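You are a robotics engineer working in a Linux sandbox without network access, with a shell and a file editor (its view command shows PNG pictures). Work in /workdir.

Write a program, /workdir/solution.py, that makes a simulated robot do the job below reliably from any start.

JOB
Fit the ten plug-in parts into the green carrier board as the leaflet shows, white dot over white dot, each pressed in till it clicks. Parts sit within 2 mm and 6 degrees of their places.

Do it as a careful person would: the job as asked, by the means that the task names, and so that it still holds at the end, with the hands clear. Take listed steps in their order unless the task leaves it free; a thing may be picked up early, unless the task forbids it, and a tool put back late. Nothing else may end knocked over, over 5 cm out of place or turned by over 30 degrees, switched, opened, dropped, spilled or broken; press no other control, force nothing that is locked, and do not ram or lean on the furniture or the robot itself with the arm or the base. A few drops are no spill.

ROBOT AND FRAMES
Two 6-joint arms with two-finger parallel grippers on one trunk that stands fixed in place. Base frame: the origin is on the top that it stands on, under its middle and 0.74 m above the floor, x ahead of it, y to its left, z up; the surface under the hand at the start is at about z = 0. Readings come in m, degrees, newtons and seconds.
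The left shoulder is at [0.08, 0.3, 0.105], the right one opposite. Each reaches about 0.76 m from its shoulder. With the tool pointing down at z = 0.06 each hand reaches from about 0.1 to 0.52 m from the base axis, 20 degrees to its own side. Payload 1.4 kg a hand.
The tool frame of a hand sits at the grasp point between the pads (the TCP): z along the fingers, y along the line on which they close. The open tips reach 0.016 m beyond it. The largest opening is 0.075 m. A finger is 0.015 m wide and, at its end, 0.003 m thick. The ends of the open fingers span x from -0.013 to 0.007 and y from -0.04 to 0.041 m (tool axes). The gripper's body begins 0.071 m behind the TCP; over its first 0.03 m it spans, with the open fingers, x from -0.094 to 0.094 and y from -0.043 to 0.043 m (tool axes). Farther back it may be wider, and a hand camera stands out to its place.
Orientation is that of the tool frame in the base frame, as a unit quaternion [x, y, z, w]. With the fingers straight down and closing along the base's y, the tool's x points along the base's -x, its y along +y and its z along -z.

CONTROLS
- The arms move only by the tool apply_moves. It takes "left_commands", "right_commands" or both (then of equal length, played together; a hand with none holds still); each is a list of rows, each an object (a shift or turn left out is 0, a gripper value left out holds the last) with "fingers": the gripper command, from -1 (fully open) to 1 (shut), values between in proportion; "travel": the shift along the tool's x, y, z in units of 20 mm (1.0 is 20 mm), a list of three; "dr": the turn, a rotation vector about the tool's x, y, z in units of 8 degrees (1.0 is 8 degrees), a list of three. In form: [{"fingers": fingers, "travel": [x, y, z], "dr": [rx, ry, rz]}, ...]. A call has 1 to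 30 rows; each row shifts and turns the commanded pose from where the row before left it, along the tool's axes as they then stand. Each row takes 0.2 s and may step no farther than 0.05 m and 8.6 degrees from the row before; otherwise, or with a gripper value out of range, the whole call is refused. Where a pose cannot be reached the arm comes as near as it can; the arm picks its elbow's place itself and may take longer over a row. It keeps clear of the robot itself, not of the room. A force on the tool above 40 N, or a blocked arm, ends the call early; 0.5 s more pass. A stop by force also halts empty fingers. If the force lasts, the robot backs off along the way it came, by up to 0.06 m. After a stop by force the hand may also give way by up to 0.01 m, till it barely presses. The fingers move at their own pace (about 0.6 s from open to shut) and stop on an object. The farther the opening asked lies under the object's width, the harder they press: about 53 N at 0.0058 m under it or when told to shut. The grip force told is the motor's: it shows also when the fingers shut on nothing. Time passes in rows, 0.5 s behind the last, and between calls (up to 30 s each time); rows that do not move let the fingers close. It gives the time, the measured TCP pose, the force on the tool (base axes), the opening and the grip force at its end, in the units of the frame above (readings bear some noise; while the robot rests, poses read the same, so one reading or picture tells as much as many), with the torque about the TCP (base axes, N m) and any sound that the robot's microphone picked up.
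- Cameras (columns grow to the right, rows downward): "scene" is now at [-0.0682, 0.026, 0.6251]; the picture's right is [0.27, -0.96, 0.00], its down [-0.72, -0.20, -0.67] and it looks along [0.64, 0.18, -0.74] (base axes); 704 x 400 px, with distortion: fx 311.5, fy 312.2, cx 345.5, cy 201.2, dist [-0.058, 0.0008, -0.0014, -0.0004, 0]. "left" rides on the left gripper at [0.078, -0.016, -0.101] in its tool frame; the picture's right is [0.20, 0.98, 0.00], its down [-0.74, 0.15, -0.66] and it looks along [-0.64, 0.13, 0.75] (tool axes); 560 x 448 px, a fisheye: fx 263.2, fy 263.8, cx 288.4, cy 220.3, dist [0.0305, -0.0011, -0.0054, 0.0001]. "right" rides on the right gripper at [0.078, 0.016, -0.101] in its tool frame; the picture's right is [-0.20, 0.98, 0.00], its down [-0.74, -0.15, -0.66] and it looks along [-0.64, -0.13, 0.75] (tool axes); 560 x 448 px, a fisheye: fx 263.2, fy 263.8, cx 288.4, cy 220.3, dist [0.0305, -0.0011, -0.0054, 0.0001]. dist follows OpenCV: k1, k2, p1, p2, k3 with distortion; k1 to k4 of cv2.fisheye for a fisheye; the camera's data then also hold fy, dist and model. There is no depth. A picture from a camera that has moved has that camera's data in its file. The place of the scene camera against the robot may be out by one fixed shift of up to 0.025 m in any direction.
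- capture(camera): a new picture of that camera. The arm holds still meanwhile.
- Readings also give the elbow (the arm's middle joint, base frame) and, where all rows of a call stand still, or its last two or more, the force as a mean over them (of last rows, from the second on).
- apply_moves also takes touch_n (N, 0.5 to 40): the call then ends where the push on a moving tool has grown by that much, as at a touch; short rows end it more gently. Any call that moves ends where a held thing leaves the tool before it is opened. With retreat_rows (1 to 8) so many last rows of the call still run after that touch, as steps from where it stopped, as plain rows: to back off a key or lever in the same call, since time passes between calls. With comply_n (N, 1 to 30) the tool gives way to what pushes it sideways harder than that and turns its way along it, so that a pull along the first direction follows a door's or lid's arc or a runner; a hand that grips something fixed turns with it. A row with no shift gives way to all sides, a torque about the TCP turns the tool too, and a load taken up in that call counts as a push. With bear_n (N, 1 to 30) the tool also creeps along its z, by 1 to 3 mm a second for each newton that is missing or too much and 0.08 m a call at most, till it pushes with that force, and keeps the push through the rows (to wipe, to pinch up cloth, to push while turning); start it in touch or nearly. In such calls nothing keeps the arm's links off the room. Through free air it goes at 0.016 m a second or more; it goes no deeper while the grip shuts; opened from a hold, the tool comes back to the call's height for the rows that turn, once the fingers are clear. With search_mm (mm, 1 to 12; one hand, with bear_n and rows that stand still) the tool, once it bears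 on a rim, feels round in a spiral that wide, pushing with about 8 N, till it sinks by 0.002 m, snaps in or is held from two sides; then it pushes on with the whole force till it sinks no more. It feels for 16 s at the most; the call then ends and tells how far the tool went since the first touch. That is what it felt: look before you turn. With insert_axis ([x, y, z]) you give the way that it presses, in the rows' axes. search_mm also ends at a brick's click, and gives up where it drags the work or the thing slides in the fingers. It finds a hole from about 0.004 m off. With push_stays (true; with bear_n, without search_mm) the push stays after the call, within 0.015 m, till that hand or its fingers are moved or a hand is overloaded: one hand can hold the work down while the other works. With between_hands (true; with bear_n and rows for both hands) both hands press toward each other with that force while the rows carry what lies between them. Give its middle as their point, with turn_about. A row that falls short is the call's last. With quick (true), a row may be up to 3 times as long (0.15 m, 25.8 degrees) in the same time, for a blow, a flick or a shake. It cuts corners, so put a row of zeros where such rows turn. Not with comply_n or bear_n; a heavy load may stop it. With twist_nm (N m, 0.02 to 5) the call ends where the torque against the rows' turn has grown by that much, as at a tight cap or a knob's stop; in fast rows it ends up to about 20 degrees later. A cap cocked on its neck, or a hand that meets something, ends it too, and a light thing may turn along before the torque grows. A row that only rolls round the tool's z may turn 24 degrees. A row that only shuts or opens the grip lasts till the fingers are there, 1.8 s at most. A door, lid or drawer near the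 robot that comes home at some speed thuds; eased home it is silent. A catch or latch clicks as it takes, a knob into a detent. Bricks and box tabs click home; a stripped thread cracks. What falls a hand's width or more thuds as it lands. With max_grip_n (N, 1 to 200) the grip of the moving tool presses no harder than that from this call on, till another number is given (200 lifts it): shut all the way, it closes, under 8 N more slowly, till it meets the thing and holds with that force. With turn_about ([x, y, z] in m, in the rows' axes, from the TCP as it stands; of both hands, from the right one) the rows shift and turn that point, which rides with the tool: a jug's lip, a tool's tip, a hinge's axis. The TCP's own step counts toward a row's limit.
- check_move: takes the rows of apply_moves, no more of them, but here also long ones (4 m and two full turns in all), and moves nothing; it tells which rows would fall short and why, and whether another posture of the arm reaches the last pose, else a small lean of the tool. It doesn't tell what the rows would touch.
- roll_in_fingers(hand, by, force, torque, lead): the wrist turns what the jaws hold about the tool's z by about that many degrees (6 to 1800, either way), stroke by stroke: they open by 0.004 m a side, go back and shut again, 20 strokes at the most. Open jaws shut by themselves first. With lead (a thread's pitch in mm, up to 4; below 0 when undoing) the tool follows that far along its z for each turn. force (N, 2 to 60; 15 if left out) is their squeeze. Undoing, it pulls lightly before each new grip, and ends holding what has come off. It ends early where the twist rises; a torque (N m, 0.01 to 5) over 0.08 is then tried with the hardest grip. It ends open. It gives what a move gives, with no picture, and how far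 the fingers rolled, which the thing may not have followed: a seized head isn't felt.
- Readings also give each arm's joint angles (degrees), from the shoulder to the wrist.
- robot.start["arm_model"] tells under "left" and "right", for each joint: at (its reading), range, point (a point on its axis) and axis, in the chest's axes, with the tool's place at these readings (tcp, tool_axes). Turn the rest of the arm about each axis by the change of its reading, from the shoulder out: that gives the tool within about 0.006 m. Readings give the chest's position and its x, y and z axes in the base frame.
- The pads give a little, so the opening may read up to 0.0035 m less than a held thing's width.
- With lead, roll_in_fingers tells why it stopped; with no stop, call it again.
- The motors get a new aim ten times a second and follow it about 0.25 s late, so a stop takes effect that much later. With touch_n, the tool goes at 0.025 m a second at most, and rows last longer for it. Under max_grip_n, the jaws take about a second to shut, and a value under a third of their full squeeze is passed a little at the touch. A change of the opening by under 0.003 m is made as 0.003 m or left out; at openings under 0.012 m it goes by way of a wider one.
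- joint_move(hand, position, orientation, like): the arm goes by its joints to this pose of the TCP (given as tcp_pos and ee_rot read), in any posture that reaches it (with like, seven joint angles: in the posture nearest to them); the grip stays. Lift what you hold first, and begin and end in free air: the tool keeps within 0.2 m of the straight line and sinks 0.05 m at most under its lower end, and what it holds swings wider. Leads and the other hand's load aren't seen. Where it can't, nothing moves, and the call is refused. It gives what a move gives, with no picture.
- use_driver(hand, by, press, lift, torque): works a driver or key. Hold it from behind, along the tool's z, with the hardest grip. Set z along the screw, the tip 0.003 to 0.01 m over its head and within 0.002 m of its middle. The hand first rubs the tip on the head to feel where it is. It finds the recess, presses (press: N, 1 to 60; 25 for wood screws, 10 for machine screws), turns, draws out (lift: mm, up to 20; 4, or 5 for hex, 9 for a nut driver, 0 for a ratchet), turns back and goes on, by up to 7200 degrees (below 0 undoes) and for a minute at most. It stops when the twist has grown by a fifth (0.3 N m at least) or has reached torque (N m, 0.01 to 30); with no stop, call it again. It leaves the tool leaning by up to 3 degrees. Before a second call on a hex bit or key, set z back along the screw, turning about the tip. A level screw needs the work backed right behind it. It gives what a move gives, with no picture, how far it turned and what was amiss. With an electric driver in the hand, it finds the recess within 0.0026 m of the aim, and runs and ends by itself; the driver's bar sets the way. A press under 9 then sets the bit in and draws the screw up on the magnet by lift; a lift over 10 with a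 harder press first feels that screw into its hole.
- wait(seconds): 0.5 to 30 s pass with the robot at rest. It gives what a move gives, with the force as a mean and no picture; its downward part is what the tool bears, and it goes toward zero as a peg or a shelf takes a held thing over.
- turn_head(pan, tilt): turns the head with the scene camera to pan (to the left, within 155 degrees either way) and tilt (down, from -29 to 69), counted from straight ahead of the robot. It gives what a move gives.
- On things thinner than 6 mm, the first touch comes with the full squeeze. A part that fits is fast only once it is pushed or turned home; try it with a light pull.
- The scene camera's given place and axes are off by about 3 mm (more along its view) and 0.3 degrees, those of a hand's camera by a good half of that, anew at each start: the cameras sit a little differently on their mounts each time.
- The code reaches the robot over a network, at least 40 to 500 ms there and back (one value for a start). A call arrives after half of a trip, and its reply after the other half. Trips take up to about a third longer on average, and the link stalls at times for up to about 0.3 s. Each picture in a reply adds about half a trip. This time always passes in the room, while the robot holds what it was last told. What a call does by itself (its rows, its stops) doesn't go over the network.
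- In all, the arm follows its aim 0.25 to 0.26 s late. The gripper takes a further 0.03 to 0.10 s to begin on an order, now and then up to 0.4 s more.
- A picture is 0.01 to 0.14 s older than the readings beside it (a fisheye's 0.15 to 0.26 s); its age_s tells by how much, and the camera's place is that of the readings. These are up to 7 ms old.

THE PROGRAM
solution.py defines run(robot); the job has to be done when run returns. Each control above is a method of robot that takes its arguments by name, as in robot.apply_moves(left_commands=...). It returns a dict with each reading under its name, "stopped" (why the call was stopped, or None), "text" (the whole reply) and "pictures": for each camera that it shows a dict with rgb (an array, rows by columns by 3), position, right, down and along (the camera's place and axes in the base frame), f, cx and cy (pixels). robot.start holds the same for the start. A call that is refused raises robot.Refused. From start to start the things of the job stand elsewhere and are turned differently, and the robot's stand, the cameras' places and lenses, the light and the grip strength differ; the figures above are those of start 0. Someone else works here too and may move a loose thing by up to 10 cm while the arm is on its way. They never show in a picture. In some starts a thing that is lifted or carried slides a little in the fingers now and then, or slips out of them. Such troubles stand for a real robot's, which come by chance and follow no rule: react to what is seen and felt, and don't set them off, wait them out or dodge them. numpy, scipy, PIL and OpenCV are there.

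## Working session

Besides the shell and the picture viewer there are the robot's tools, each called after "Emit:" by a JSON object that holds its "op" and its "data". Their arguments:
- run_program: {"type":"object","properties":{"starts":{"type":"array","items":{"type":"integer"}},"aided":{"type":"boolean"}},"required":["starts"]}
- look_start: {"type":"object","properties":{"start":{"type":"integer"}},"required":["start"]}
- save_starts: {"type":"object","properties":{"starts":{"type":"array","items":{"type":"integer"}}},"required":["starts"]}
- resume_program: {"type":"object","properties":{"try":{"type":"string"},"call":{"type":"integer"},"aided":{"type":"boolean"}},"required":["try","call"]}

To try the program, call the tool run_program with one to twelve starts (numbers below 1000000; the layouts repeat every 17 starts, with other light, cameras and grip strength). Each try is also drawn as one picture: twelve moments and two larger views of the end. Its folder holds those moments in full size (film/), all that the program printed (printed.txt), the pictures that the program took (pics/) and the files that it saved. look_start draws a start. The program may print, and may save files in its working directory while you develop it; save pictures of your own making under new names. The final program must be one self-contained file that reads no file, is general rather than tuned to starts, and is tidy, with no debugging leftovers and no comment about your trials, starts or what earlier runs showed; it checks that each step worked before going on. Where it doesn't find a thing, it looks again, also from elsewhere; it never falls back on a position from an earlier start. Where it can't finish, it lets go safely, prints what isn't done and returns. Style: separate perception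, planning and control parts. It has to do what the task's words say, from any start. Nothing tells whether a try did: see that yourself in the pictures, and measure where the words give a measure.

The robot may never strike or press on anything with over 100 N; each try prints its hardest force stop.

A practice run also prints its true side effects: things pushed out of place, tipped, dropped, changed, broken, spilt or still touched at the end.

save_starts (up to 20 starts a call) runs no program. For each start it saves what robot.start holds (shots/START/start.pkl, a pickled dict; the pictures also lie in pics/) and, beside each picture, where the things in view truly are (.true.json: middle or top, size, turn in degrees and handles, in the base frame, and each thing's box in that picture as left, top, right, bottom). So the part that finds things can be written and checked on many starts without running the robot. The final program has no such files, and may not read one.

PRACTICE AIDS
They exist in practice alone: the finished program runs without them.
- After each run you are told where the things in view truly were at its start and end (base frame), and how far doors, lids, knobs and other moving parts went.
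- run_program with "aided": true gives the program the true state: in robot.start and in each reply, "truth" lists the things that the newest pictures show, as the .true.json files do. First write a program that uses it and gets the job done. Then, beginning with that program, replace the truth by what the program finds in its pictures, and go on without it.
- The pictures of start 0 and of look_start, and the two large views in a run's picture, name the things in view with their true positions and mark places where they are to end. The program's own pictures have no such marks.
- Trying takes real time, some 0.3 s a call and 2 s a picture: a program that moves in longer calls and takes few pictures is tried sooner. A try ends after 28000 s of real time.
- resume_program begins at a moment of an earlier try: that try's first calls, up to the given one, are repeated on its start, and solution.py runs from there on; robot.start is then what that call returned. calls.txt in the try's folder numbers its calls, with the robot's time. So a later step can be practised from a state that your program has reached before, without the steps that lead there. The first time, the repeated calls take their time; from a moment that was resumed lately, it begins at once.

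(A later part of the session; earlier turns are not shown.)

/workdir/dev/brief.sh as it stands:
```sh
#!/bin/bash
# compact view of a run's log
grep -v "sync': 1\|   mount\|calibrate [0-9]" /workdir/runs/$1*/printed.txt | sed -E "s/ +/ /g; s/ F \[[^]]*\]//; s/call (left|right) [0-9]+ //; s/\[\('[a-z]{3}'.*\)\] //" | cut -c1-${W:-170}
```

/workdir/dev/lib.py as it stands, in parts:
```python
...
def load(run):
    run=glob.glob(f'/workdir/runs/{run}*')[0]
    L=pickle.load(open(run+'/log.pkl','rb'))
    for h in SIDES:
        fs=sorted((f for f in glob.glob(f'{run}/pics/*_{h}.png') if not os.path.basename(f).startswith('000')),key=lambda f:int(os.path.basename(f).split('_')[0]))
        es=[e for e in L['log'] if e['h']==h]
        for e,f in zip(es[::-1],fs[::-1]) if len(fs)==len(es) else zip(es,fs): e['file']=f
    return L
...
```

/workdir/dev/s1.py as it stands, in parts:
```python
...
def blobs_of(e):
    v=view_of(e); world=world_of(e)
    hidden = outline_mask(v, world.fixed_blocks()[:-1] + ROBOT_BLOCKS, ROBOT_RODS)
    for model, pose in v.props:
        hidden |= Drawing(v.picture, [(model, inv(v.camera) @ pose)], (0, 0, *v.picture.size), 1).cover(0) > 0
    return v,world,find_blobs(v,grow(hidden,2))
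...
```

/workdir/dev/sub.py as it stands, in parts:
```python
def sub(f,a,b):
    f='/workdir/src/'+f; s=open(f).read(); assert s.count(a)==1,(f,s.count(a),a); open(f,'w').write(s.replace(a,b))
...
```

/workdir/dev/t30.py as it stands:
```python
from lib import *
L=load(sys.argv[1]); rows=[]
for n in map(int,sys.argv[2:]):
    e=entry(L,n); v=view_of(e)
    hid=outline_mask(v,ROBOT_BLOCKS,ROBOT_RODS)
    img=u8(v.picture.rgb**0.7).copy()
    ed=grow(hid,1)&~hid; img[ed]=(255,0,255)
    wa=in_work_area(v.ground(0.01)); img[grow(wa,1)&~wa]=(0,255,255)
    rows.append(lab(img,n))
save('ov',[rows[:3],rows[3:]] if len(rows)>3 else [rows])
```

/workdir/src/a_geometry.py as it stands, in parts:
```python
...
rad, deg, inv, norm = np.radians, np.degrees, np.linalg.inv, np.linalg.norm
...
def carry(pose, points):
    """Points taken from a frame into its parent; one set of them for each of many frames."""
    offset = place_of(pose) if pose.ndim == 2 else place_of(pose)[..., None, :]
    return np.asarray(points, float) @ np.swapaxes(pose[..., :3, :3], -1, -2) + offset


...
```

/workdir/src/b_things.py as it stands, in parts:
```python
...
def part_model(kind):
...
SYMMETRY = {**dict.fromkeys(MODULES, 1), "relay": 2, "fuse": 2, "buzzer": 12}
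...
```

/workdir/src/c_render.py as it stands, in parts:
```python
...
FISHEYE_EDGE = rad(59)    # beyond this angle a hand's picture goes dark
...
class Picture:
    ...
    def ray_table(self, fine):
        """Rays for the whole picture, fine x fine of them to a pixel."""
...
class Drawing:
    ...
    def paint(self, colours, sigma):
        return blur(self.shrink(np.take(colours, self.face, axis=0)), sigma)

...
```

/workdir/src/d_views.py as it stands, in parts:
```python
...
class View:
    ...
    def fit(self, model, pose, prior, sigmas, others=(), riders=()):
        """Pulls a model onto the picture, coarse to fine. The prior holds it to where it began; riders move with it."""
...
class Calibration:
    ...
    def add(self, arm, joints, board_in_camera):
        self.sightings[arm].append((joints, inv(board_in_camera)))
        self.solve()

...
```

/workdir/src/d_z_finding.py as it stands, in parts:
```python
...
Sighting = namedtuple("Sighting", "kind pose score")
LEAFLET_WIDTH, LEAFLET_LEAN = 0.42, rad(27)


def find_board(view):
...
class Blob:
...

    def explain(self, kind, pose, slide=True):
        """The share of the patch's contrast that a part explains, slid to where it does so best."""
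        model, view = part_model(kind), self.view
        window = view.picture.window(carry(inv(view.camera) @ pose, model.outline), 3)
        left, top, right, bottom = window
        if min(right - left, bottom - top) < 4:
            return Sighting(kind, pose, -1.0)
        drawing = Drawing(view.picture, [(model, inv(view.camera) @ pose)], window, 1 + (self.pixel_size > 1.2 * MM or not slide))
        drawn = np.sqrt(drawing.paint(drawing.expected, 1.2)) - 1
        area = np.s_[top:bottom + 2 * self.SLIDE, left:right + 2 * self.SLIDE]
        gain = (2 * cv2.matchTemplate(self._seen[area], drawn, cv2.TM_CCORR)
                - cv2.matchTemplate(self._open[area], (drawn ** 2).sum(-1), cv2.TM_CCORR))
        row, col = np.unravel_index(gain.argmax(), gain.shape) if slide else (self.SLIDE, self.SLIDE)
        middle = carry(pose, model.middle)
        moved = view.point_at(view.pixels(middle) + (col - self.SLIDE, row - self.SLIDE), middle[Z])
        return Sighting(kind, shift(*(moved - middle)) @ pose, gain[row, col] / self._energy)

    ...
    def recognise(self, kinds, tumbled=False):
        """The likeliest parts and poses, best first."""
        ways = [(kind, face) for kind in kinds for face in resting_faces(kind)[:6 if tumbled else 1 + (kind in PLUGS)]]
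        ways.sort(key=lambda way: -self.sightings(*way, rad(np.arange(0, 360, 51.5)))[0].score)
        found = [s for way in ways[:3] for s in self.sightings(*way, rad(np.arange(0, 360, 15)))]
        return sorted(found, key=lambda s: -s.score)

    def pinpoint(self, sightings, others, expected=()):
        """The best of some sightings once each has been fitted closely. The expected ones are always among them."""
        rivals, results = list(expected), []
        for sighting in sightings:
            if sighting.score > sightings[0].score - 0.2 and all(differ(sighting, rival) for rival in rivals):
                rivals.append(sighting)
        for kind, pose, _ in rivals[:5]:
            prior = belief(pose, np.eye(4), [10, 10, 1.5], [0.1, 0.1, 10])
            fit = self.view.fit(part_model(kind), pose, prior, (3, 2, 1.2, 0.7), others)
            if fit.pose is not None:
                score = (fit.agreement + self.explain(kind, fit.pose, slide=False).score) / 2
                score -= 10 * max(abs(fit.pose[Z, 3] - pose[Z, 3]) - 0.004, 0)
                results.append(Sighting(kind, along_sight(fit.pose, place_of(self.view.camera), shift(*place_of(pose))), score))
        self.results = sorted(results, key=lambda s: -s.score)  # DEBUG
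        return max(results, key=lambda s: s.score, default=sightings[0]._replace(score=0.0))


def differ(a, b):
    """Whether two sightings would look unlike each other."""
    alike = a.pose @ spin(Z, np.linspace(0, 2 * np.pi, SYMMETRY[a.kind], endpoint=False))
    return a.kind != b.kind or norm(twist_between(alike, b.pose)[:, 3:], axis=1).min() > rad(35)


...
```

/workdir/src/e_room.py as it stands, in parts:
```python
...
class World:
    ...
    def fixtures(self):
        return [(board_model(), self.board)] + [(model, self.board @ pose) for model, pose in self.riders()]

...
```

View /workdir/tmp/ov.png

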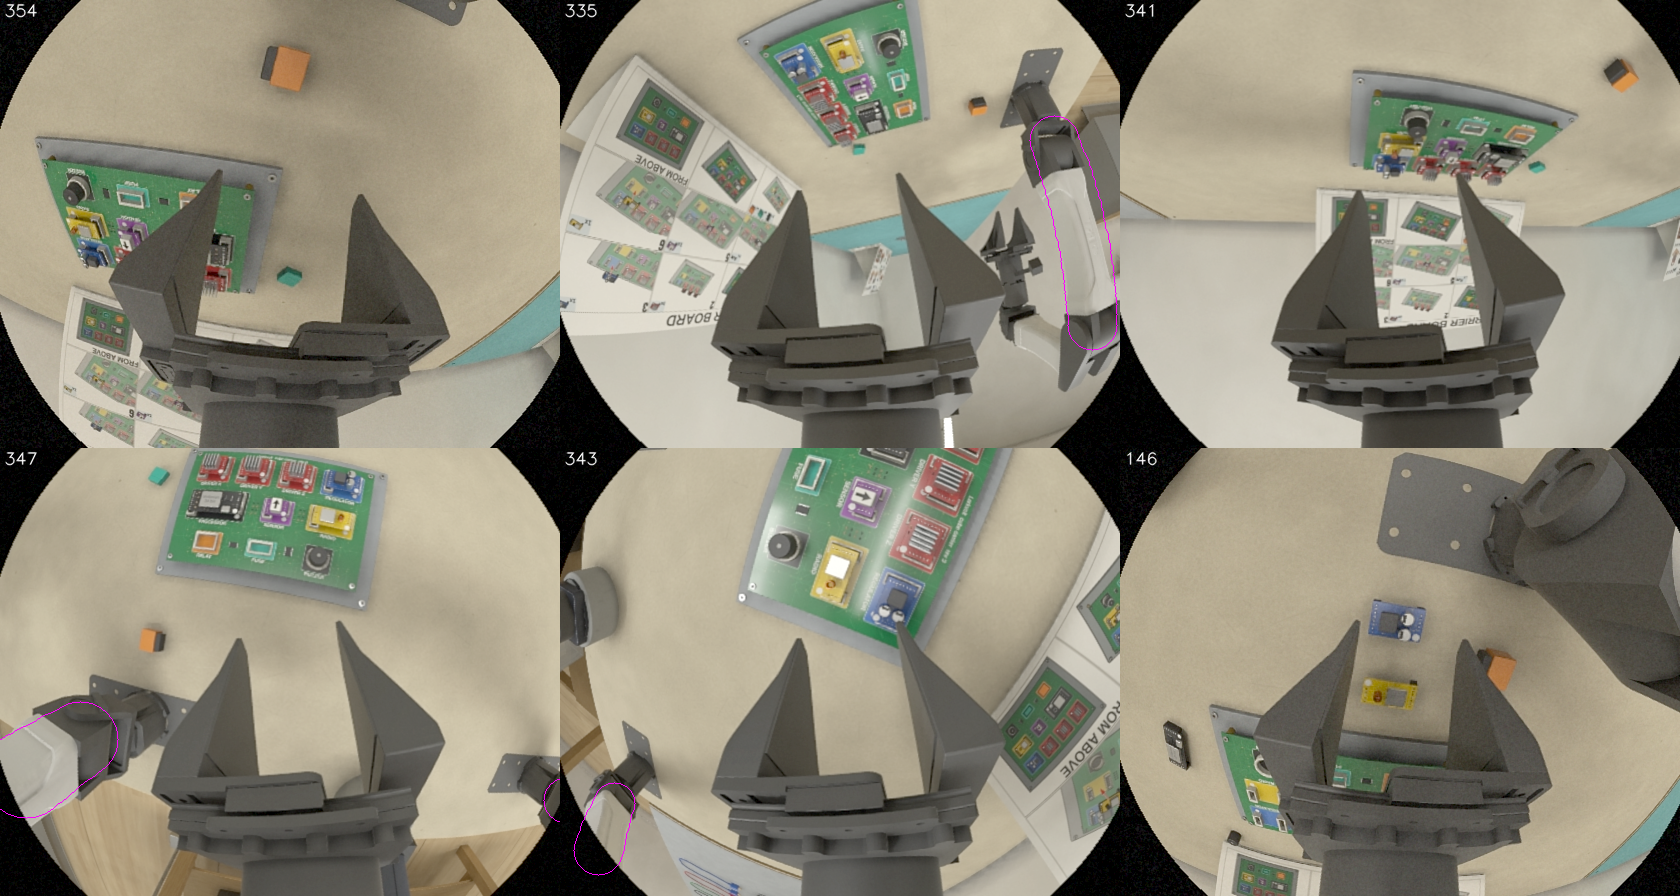

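```bash
cd /workdir/dev; for s in 8 7; do W=230 ./brief.sh 025_start$s | grep -B7 -A5 -i "force\b\|stopped\|40 N" | head -30; echo; done; python land.py 025 | tail -22
```

```text
[329 546s] socket b 0.73 [ 1. 0.4 -0.8] same (0.67, 0, 0) OFF [-0.4, -0.1, 1.0, -1.7, 0.3, 0.2]
[330 549s] {'bear_n': 20} [314.6 224.9 38.8] w 18.70 heard: snap
[332 550s] socket b 0.74 [ 0.7 -0.1 -0.2] same (0.67, 0, 0) OFF [-0.5, -0.2, 0.2, -1.6, -0.1, 0.2]
[335 553s] ===== 9 buzzer [365.3 115.4 8.6]
[335 553s] plan left 0 w 17.50 pitch 0 cant 0 final
[339 564s] seen exactly buzzer 0.97 [363.5 112.2 0. ] y4.4 whole | vs truth [-1. -3. -0.] yaw 11 tilt 0/0
[339 564s] plan left 0 w 17.50 pitch 0 cant 0 final
[344 569s] grasped w 16.40 N 58.30 off [ 0.2 -0.7 0.6 0.1 0.2 -0.1]
[346 571s] in hand p 0.90 [-0.3 0.1 -0.2] | vs truth [-1. -3. 0.] yaw 7 tilt 0/0
[351 583s] MOVED? (0.5, 0, 0) [(-0.1, 0.84, 4508), (-0.2, 0.83, 4514), (-0.1, 0.84, 4509), (-4.3, 0.6, 5075)]
[351 583s] socket b 0.80 [-0. -0.4 -0.5] p 0.84 [0.1 0. 0.1] OFF [-0.0, 0.4, 19.1, 0.2, -0.1, -0.6]
[354 587s] LANDED aimed [0. 0.] by readings [ 0.7 -0.4 0.1 -0.4 -3. -0. ] 2 [0.7, -0.2, -2] [-0.1, 0.0, -1]
[355 589s] {'bear_n': 12} [271.4 230.8 44.6] w 16.40 

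[151 318s] grasped w 13.90 N 59.70 off [ 0.6 -0.5 -0.1 0.1 -0.1 -0. ]
[153 320s] in hand p 0.85 [-0.3 -0.1 -0.2] | vs truth [-5. -1. -1.] yaw 0 tilt 0/0
[158 332s] socket b 0.91 [-1.2 0.1 -0.4] same (0.94, 0, 0) OFF [-0.6, -0.6, 20.2, -0.1, -0.1, 0.1]
[162 337s] LANDED aimed [0. 0.] by readings [-0.1 -0.1 3.7 -0.7 -0.7 0. ] 3 [0.5, 0.7, -3] [-0.1, 0.4, -1]
[163 338s] {'bear_n': 12} [359.4 -28.9 50.5] w 13.90 
[164 338s] socket b 0.91 [-0.8 0.4 -1.1] same (0.93, 0, 0) OFF [-0.7, 0.0, 3.4, -0.5, -0.2, -0.1]
[165 341s] {'bear_n': 20} [359. -29.5 49.7] w 13.90 
[166 342s] {'bear_n': 30} [359.2 -29.4 45.8] w 13.90 heard: snap | stopped in row 5 (right hand): the force on the tool passed its limit at 40 N (the readings are from after the stop); the commanded pose is now the measured one
[168 343s] socket b 0.90 [-1.4 -0.4 -0.5] same (0.86, 0, 1) OFF [-0.2, 1.2, -1.8, 0.8, 1.3, -0.2]
[171 346s] ===== 3 regulator [155.5 -42.6 10. ]
[171 346s] plan right 6 w 22.00 pitch 0 cant 0 final
[174 351s] blob unexplained [30.7 25.4 10. ]
[174 351s] seen exactly regulator 0.84 [156.8 -40.5 -0. ] y28.9 whole | vs truth [-3. -0. -0.] yaw 1 tilt 0/0

  540 8 fuse [120. -80. 10.1]          left 6    [ 3. -2. 0.]    b 0.82 [-0.3 1. -0.5]     n=2 first [[-0.9, -1.1, 3.3]] fin [0.5, -0.1, 0.3, -1.1, 1.0, 0.0]
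025_start7
   48 0 driver [280.7 167.2 10.4]      left 6    [-2. -1. -1.]   b 0.78 [-1.6 -0.7 1.5]    n=2 first [[-1.4, -0.9, 2.6]] fin [-0.0, -0.2, -0.6, 1.1, -0.0, -0.1]
  117 1 driver [120. -0. 10.4]         left 1    [-4. -1. -1.]   b 0.92 [ 0.2 -0.3 -0.3]   n=1 first [[-0.1, 0.7, 0.1]] fin [-0.0, 1.0, -0.9, 0.7, -0.8, -0.0]
  151 2 driver [ 94.7 166.7 10.4]      right 1   [-5. -1. -1.]   b 0.91 [-1.2 0.1 -0.4]    n=1 first [[-0.7, 0.0, 3.4]] fin [-0.2, 1.2, -1.8, 0.8, 1.3, -0.2]
  179 3 regulator [155.5 -42.6 10. ]   right 6   [-3. -0. -0.]   b 0.74 [-0.2 2. -0. ]     n=1 first [] fin [0.3, -0.3, -1.5, -0.9, 0.1, 0.3]
  230 4 processor [160. -80. 7.]       left 6    [-3. -1. -0.]   b 0.77 [-1.1 -0.6 0.9]    n=1 first [[2.0, 0.0, -1.2]] fin [2.0, -0.1, -2.4, -0.6, 0.5, -0.3]
  266 5 sensor [548.9 311.8 9. ]       left 6    [-0. 0. -0.]    b 0.85 [ 0.4 -0.3 -0.2]   n=2 first [[-0.9, 1.0, 5.5]] fin [-0.1, -0.1, 0.8, 0.6, -0.6, -0.2]
  313 6 radio [ 259.9 -295.5 9.5]      right 7   [ 0. -0. -0.]   b 0.82 [-0.2 0.1 -0.8]    n=1 first [[-0.2, 0.4, 4.9]] fin [-0.6, 0.3, -0.5, 1.1, 0.3, 0.2]
  347 9 buzzer [ 262.5 -221.3 8.5]     right 0   [ 0. -1. -0.]   b 0.80 [ 1.4 0.8 -0.8]    n=1 first [[-0.3, -0.1, 0.3]] fin [-0.3, -0.3, -0.6, 0.1, -0.8, 0.3]
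  411 7 relay [120. -0. 12.5]          left 0    [-4. -1. -1.]   b 0.87 [ 0.6 -0.7 -0.6]   n=1 first [[0.1, 0.5, 4.0]] fin [-0.0, 0.1, -0.1, 0.6, -0.4, 0.0]
  483 8 fuse [360.3 200.2 10.1]        left 6    [-2. -0. 0.]    b 0.83 [ 0.5 -1.4 -0.4]   n=1 first [[-0.2, -0.3, 1.2]] fin [0.1, -0.0, -0.1, 0.6, -0.8, 0.0]
025_start8
   30 0 driver [298.7 546.7 10.4]      left 6    [-1. 2. -1.]    b 0.80 [-1.1 0.4 1.3]     n=2 first [[-0.3, -2.2, 2.0]] fin [-0.2, -0.5, -0.6, -0.4, 1.8, -0.0]
   71 1 driver [308. 92.9 10.4]        left 6    [ 0. -2. -1.]   b 0.84 [ 0.5 0. -0.3]     n=1 first [] fin [0.7, 0.3, -1.2, -1.9, 0.4, -0.0]
   99 2 driver [421.6 313.9 10.4]      left 6    [ 1. 2. -1.]    b 0.84 [ 1.1 -0.1 -0.3]   n=1 first [] fin [0.7, 0.1, -1.2, -1.9, 0.8, 0.1]
  170 3 regulator [113.7 445.5 9.9]    left 6    [-1. 1. -0.]    b 0.83 [ 1.1 -0.1 -0.6]   n=1 first [] fin [0.6, -0.0, -1.2, -1.2, 0.6, 0.1]
  199 4 processor [351.2 18.2 7. ]     left 6    [ 0. -4. -0.]   b 0.80 [-1.2 -0. 0.9]     n=2 first [[-0.3, -1.9, 2.6]] fin [-0.2, -0.5, -0.9, -1.6, 1.4, -0.3]
  285 5 sensor [323. 601.5 9. ]        left 6    [-1. 3. 0.]     b 0.83 [ 0.8 -0.3 -0.3]   n=1 first [[0.1, -0.5, 3.5]] fin [0.8, 0.2, -1.5, -1.8, 1.0, -0.0]
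  317 6 radio [189.2 219.4 9.6]        left 7    [-1. -2. -0.]   b 0.79 [-0.2 -0.3 -0.1]   n=1 first [[-0.4, -0.1, 1.0]] fin [-0.5, -0.2, 0.2, -1.6, -0.1, 0.2]
  344 9 buzzer [365.3 115.4 8.6]       left 0    [-1. -3. -0.]   b 0.80 [-0. -0.4 -0.5]    n=1 first [[0.6, -0.2, 0.3]] fin [0.5, -0.4, -0.4, 0.3, -3.2, 0.0]
  490 8 fuse [454.5 249.1 10.1]        left 0    [-0. -2. 0.]    b 0.84 [ 0.4 -0.1 -0.5]   n=2 first [[0.2, 1.9, 3.9]] fin [0.2, 0.2, 0.1, 2.4, -0.2, -0.0]
```

```bash
cd /workdir/dev; python t30.py 025_start2 209 228 285; ls ../runs/025_start2/pics/*scene* | head -12
```

```text
../runs/025_start2/pics/000_scene.json
../runs/025_start2/pics/000_scene.png
../runs/025_start2/pics/008_scene.json
../runs/025_start2/pics/008_scene.png
../runs/025_start2/pics/199_scene.json
../runs/025_start2/pics/199_scene.png
../runs/025_start2/pics/204_scene.json
../runs/025_start2/pics/204_scene.png
../runs/025_start2/pics/206_scene.json
../runs/025_start2/pics/206_scene.png
../runs/025_start2/pics/305_scene.json
../runs/025_start2/pics/305_scene.png
```

View /workdir/tmp/ov.png

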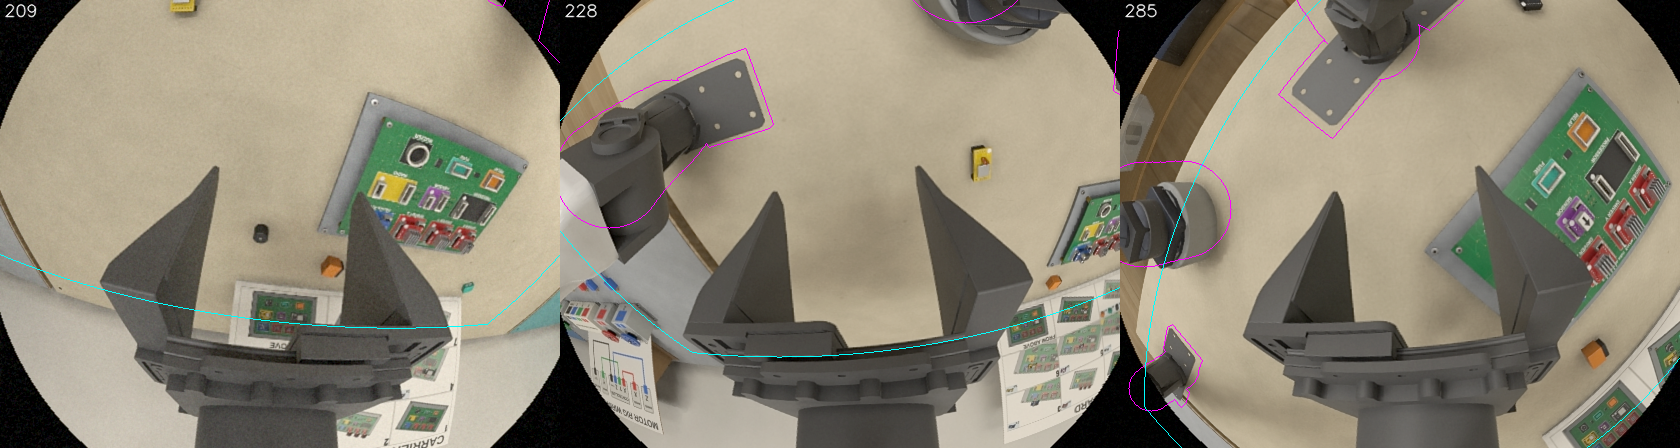

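```bash
cd /workdir/dev; python - <<'E'
import cv2,numpy as np
ims=[cv2.imread(f'/workdir/runs/025_start2/pics/{n}_scene.png') for n in ('000','008','199','204')]
cv2.imwrite('/workdir/tmp/ov.png',np.vstack([np.hstack(ims[:2]),np.hstack(ims[2:])]))
E
sed -n 1,70p ../src/c_render.py; cat sub.py
```

```text
# =============================================================================
# PERCEPTION: pictures, drawing the models, fitting them
# =============================================================================

FISHEYE_EDGE = rad(59)    # beyond this angle a hand's picture goes dark
LENS_BLUR = 1.0           # pixels
PIXELS_PER_SAMPLE = 12    # neighbouring pixels that together tell as much as one free sample


class Picture:
    """One camera picture with its lens model."""

    _ray_tables = {}

    def __init__(self, data):
        self.rgb = np.asarray(data["rgb"], np.float32) / 255
        self.focal = np.array([data["f"], data.get("fy", data["f"])])
        self.centre = np.array([data["cx"], data["cy"]])
        self.dist = np.asarray(data.get("dist", np.zeros(5)), float)
        self.fisheye = data.get("model") == "fisheye"
        u, _, v = np.linalg.svd(np.array([data["right"], data["down"], data["along"]]).T)
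        self.given = frame(u @ v, data["position"])
        self.size = self.rgb.shape[1], self.rgb.shape[0]
        self.valid = np.ones(self.rgb.shape[:2], bool)
        if self.fisheye:
            self.valid = self.ray_table(1)[..., 2] > np.cos(FISHEYE_EDGE)

    def project(self, points):
        """Pixels of points that are given in the camera's frame."""
        k = self.dist
        if self.fisheye:
            radius = np.hypot(points[..., 0], points[..., 1]) + 1e-12
            angle = np.minimum(np.arctan2(radius, points[..., 2]), 1.6)
            gain = angle * np.polyval([k[3], k[2], k[1], k[0], 1], angle ** 2) / radius
            flat = points[..., :2] * gain[..., None]
        else:
            flat = np.clip(points[..., :2] / np.maximum(points[..., 2:], 1e-3), -1.6, 1.6)
            flat = flat + self._distortion(flat)
        return flat * self.focal + self.centre

    def _distortion(self, flat):
        k, x, y = self.dist, flat[..., 0], flat[..., 1]
        r2 = x * x + y * y
        radial = r2 * (k[0] + r2 * (k[1] + r2 * k[4]))
        return np.stack([x * radial + 2 * k[2] * x * y + k[3] * (r2 + 2 * x * x),
                         y * radial + 2 * k[3] * x * y + k[2] * (r2 + 2 * y * y)], -1)

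    def rays(self, pixels):
        """Unit rays through pixels, in the camera's frame."""
        k, seen = self.dist, (np.asarray(pixels, float) - self.centre) / self.focal
        if self.fisheye:
            angle = radius = norm(seen, axis=-1, keepdims=True) + 1e-12
            for _ in range(5):
                angle = radius / np.polyval([k[3], k[2], k[1], k[0], 1], angle ** 2)
            return np.concatenate([seen * np.sin(angle) / radius, np.cos(angle)], -1)
        flat = seen
        for _ in range(8):
            flat = seen - self._distortion(flat)
        ray = np.concatenate([flat, np.ones_like(flat[..., :1])], -1)
        return ray / norm(ray, axis=-1, keepdims=True)

    def ray_table(self, fine):
        """Rays for the whole picture, fine x fine of them to a pixel."""
        key = (fine, self.size, *self.focal, *self.centre, *self.dist)
        if key not in self._ray_tables:
            axes = [(np.arange(n * fine) + 0.5) / fine - 0.5 for n in self.size]
            rows = [self.rays(np.stack([axes[0], np.full_like(axes[0], y)], -1)) for y in axes[1]]
            self._ray_tables[key] = np.array(rows, np.float32)
        return self._ray_tables[key]

def sub(f,a,b):
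    f='/workdir/src/'+f; s=open(f).read(); assert s.count(a)==1,(f,s.count(a),a); open(f,'w').write(s.replace(a,b))
def between(f,a,b,new):
    f='/workdir/src/'+f; s=open(f).read(); i=s.index(a); j=s.index(b,i) if b else len(s); open(f,'w').write(s[:i]+new+s[j:])
```

View /workdir/tmp/ov.png

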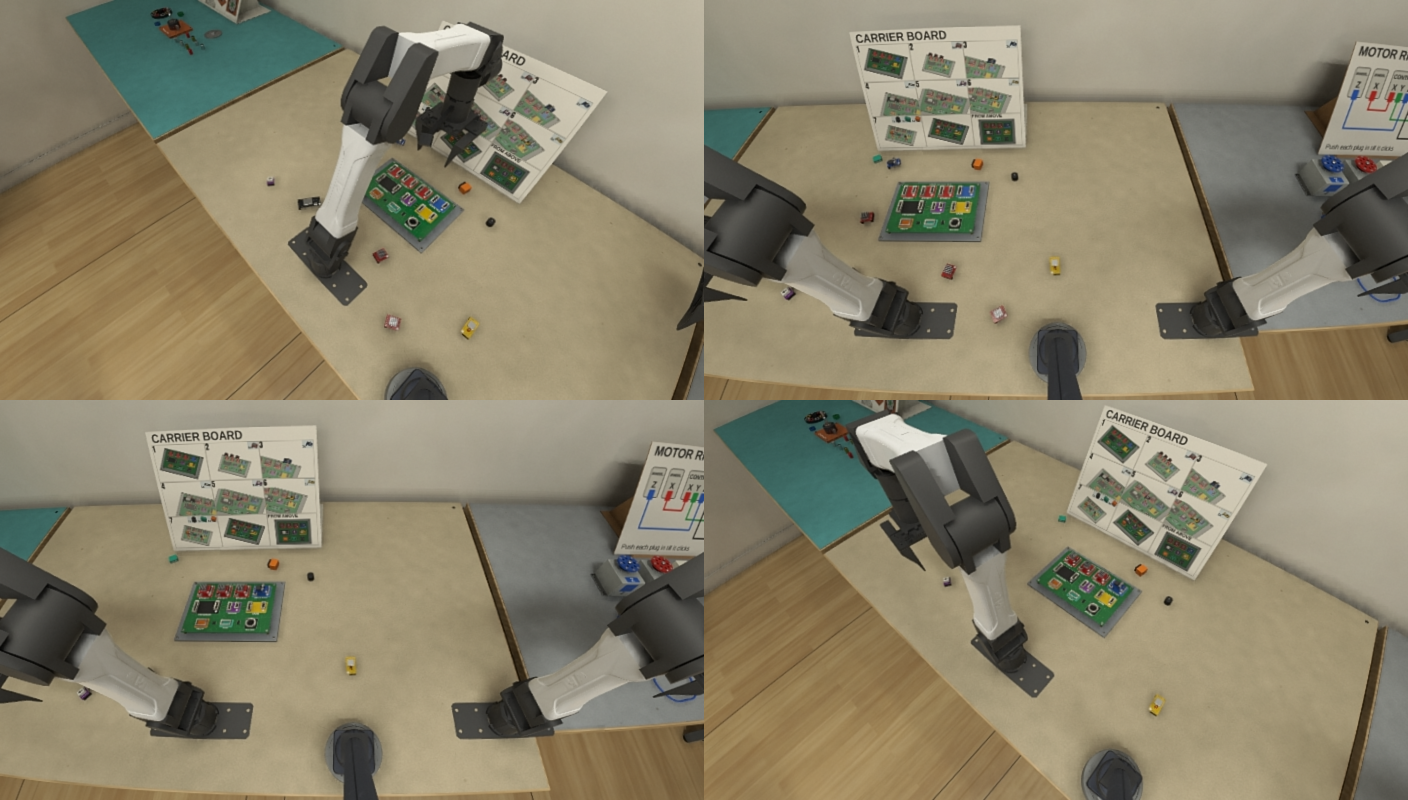

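```bash
cd /workdir; cp -r src old/src_v4; cd dev; cat > e1.py <<'E'
from sub import *
sub('c_render.py','''        self.valid = np.ones(self.rgb.shape[:2], bool)
        if self.fisheye:
            self.valid = self.ray_table(1)[..., 2] > np.cos(FISHEYE_EDGE)
''','''        self.valid = np.pad(np.ones_like(self.rgb[2:-2, 2:-2, 0], bool), 2)
        if self.fisheye:
            self.valid &= self.ray_table(1)[..., 2] > np.cos(FISHEYE_EDGE)
''')
sub('d_z_finding.py','''LEAFLET_WIDTH, LEAFLET_LEAN = 0.42, rad(27)
''','''LEAFLET_WIDTH, LEAFLET_LEAN = 0.42, rad(27)
SHEEN = np.float32([0.9, 1.0, 1.3])    # the lamps' white, as a multiple of the table's colour
''')
sub('d_z_finding.py','''    def explain(self, kind, pose, slide=True):
        """The share of the patch's contrast that a part explains, slid to where it does so best."""''','''    def explain(self, kind, pose, slide=True, sheen=0.2):
        """The share of the patch's contrast that a part explains, slid to where it does so best."""''')
sub('d_z_finding.py','''        drawn = np.sqrt(drawing.paint(drawing.expected, 1.2)) - 1
''','''        gloss = sheen * np.sqrt(drawing.expected.max(1)) * (drawing.owner == 0)
        drawn = np.sqrt(drawing.paint(np.hypot(drawing.expected, gloss[:, None] * SHEEN), 1.2)) - 1
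''')
sub('d_z_finding.py','''                score = (fit.agreement + self.explain(kind, fit.pose, slide=False).score) / 2
''','''                score = (fit.agreement + max(self.explain(kind, fit.pose, False, sheen).score for sheen in (0, 0.3, 0.55))) / 2
''')
E
python e1.py; cat > s3.py <<'E'
from s1 import *
for run in sys.argv[1:]:
    L=load(run); seen=set()
    for e in L['log']:
        if e.get('tag')!='look': continue
        m=carry(e['pose'],part_model(e['kind']).middle); key=(e['kind'],tuple((m*50).round()))
        if key in seen: continue
        seen.add(key)
        v,w,bl=blobs_of(e)
        if not bl: continue
        b=min(bl,key=lambda b:norm(b.middle-m))
        r=b.pinpoint(b.recognise([e['kind']]),w.fixtures()); rs=b.results
        coarse=b.recognise(SYMMETRY)
        o=b.pinpoint(b.recognise(set(SYMMETRY)-{e['kind']}),w.fixtures())
        print(run[4:],e['n'],e['kind'],'old %.2f new %.2f'%(e['score'],r.score),'2nd %.2f'%(rs[1].score if len(rs)>1 else 0),'DIFFER'*bool(differ(r,Sighting(e['kind'],e['pose'],0))),'| other',o.kind,'%.2f'%o.score,'| coarse',coarse[0].kind[:4],'%.2f'%coarse[0].score,'WRONG'*(coarse[0].kind!=e['kind']),flush=True)
E
python s3.py 025_start8 025_start0 025_start2 > ../tmp/a.txt & python s3.py 025_start5 025_start7 025_start13 > ../tmp/b.txt; wait; cat ../tmp/a.txt ../tmp/b.txt | sort -k7 -n | head -30;  echo; cat ../tmp/a.txt ../tmp/b.txt | grep "DIFFER\|WRONG"; echo; cat ../tmp/a.txt ../tmp/b.txt | sed -E 's/.* ([a-z]+) old.*other ([a-z]+) ([-0-9.]+).*/\3 \1 \2/' | sort -n | tail -8
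```

```text
start13 125 driver old 0.51 new 0.58 2nd 0.45  | other sensor 0.24 | coarse driv 0.42 
start8 121 regulator old 0.46 new 0.67 2nd 0.00  | other buzzer 0.35 | coarse regu 0.44 
start13 86 driver old 0.70 new 0.70 2nd 0.64  | other buzzer 0.46 | coarse driv 0.63 
start13 309 radio old 0.73 new 0.73 2nd 0.00  | other driver 0.51 | coarse radi 0.68 
start0 146 regulator old 0.64 new 0.74 2nd 0.00  | other buzzer 0.42 | coarse regu 0.67 
start7 112 driver old 0.74 new 0.74 2nd 0.61  | other buzzer 0.47 | coarse driv 0.63 
start13 369 relay old 0.66 new 0.78 2nd 0.67  | other driver 0.23 | coarse rela 0.67 
start13 187 processor old 0.79 new 0.79 2nd 0.00  | other driver 0.42 | coarse proc 0.79 
start13 289 radio old 0.79 new 0.79 2nd 0.00  | other driver 0.44 | coarse radi 0.70 
start5 169 regulator old 0.79 new 0.79 2nd 0.54  | other buzzer 0.52 | coarse regu 0.77 
start0 433 fuse old 0.80 new 0.80 2nd 0.00  | other sensor 0.31 | coarse fuse 0.76 
start13 160 regulator old 0.80 new 0.80 2nd 0.00  | other buzzer 0.52 | coarse regu 0.82 
start5 191 regulator old 0.80 new 0.80 2nd 0.00  | other fuse 0.59 | coarse regu 0.84 
start8 368 relay old 0.51 new 0.80 2nd 0.00  | other fuse 0.16 | coarse rela 0.48 
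start0 96 driver old 0.81 new 0.81 2nd 0.69  | other buzzer 0.55 | coarse driv 0.77 
start2 74 driver old 0.81 new 0.81 2nd 0.71  | other relay 0.33 | coarse driv 0.72 
start5 532 fuse old 0.76 new 0.81 2nd 0.00  | other sensor 0.22 | coarse fuse 0.74 
start8 485 fuse old 0.81 new 0.81 2nd 0.00  | other buzzer 0.40 | coarse fuse 0.86 
start0 162 regulator old 0.82 new 0.82 2nd 0.60  | other fuse 0.61 | coarse regu 0.84 
start0 69 driver old 0.82 new 0.82 2nd 0.73  | other buzzer 0.38 | coarse driv 0.68 
start2 422 fuse old 0.79 new 0.82 2nd 0.00  | other sensor 0.22 | coarse fuse 0.76 
start5 24 driver old 0.82 new 0.82 2nd 0.72  | other relay 0.52 | coarse driv 0.75 
start7 406 relay old 0.82 new 0.82 2nd 0.69  | other driver 0.49 | coarse rela 0.83 
start7 478 fuse old 0.77 new 0.82 2nd 0.00  | other sensor 0.23 | coarse fuse 0.75 
start13 205 processor old 0.83 new 0.83 2nd 0.00  | other driver 0.47 | coarse proc 0.87 
start2 128 regulator old 0.83 new 0.83 2nd 0.00  | other fuse 0.43 | coarse regu 0.79 
start2 233 processor old 0.82 new 0.83 2nd 0.00  | other driver 0.42 | coarse proc 0.81 
start5 113 driver old 0.83 new 0.83 2nd 0.72  | other relay 0.44 | coarse driv 0.77 
start5 134 driver old 0.83 new 0.83 2nd 0.69  | other relay 0.50 | coarse driv 0.80 
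start7 260 sensor old 0.83 new 0.83 2nd 0.00  | other driver 0.57 | coarse sens 0.75 


0.55 sensor driver
0.55 sensor driver
0.56 fuse sensor
0.57 sensor driver
0.57 sensor driver
0.59 regulator fuse
0.61 regulator fuse
0.63 fuse buzzer
```

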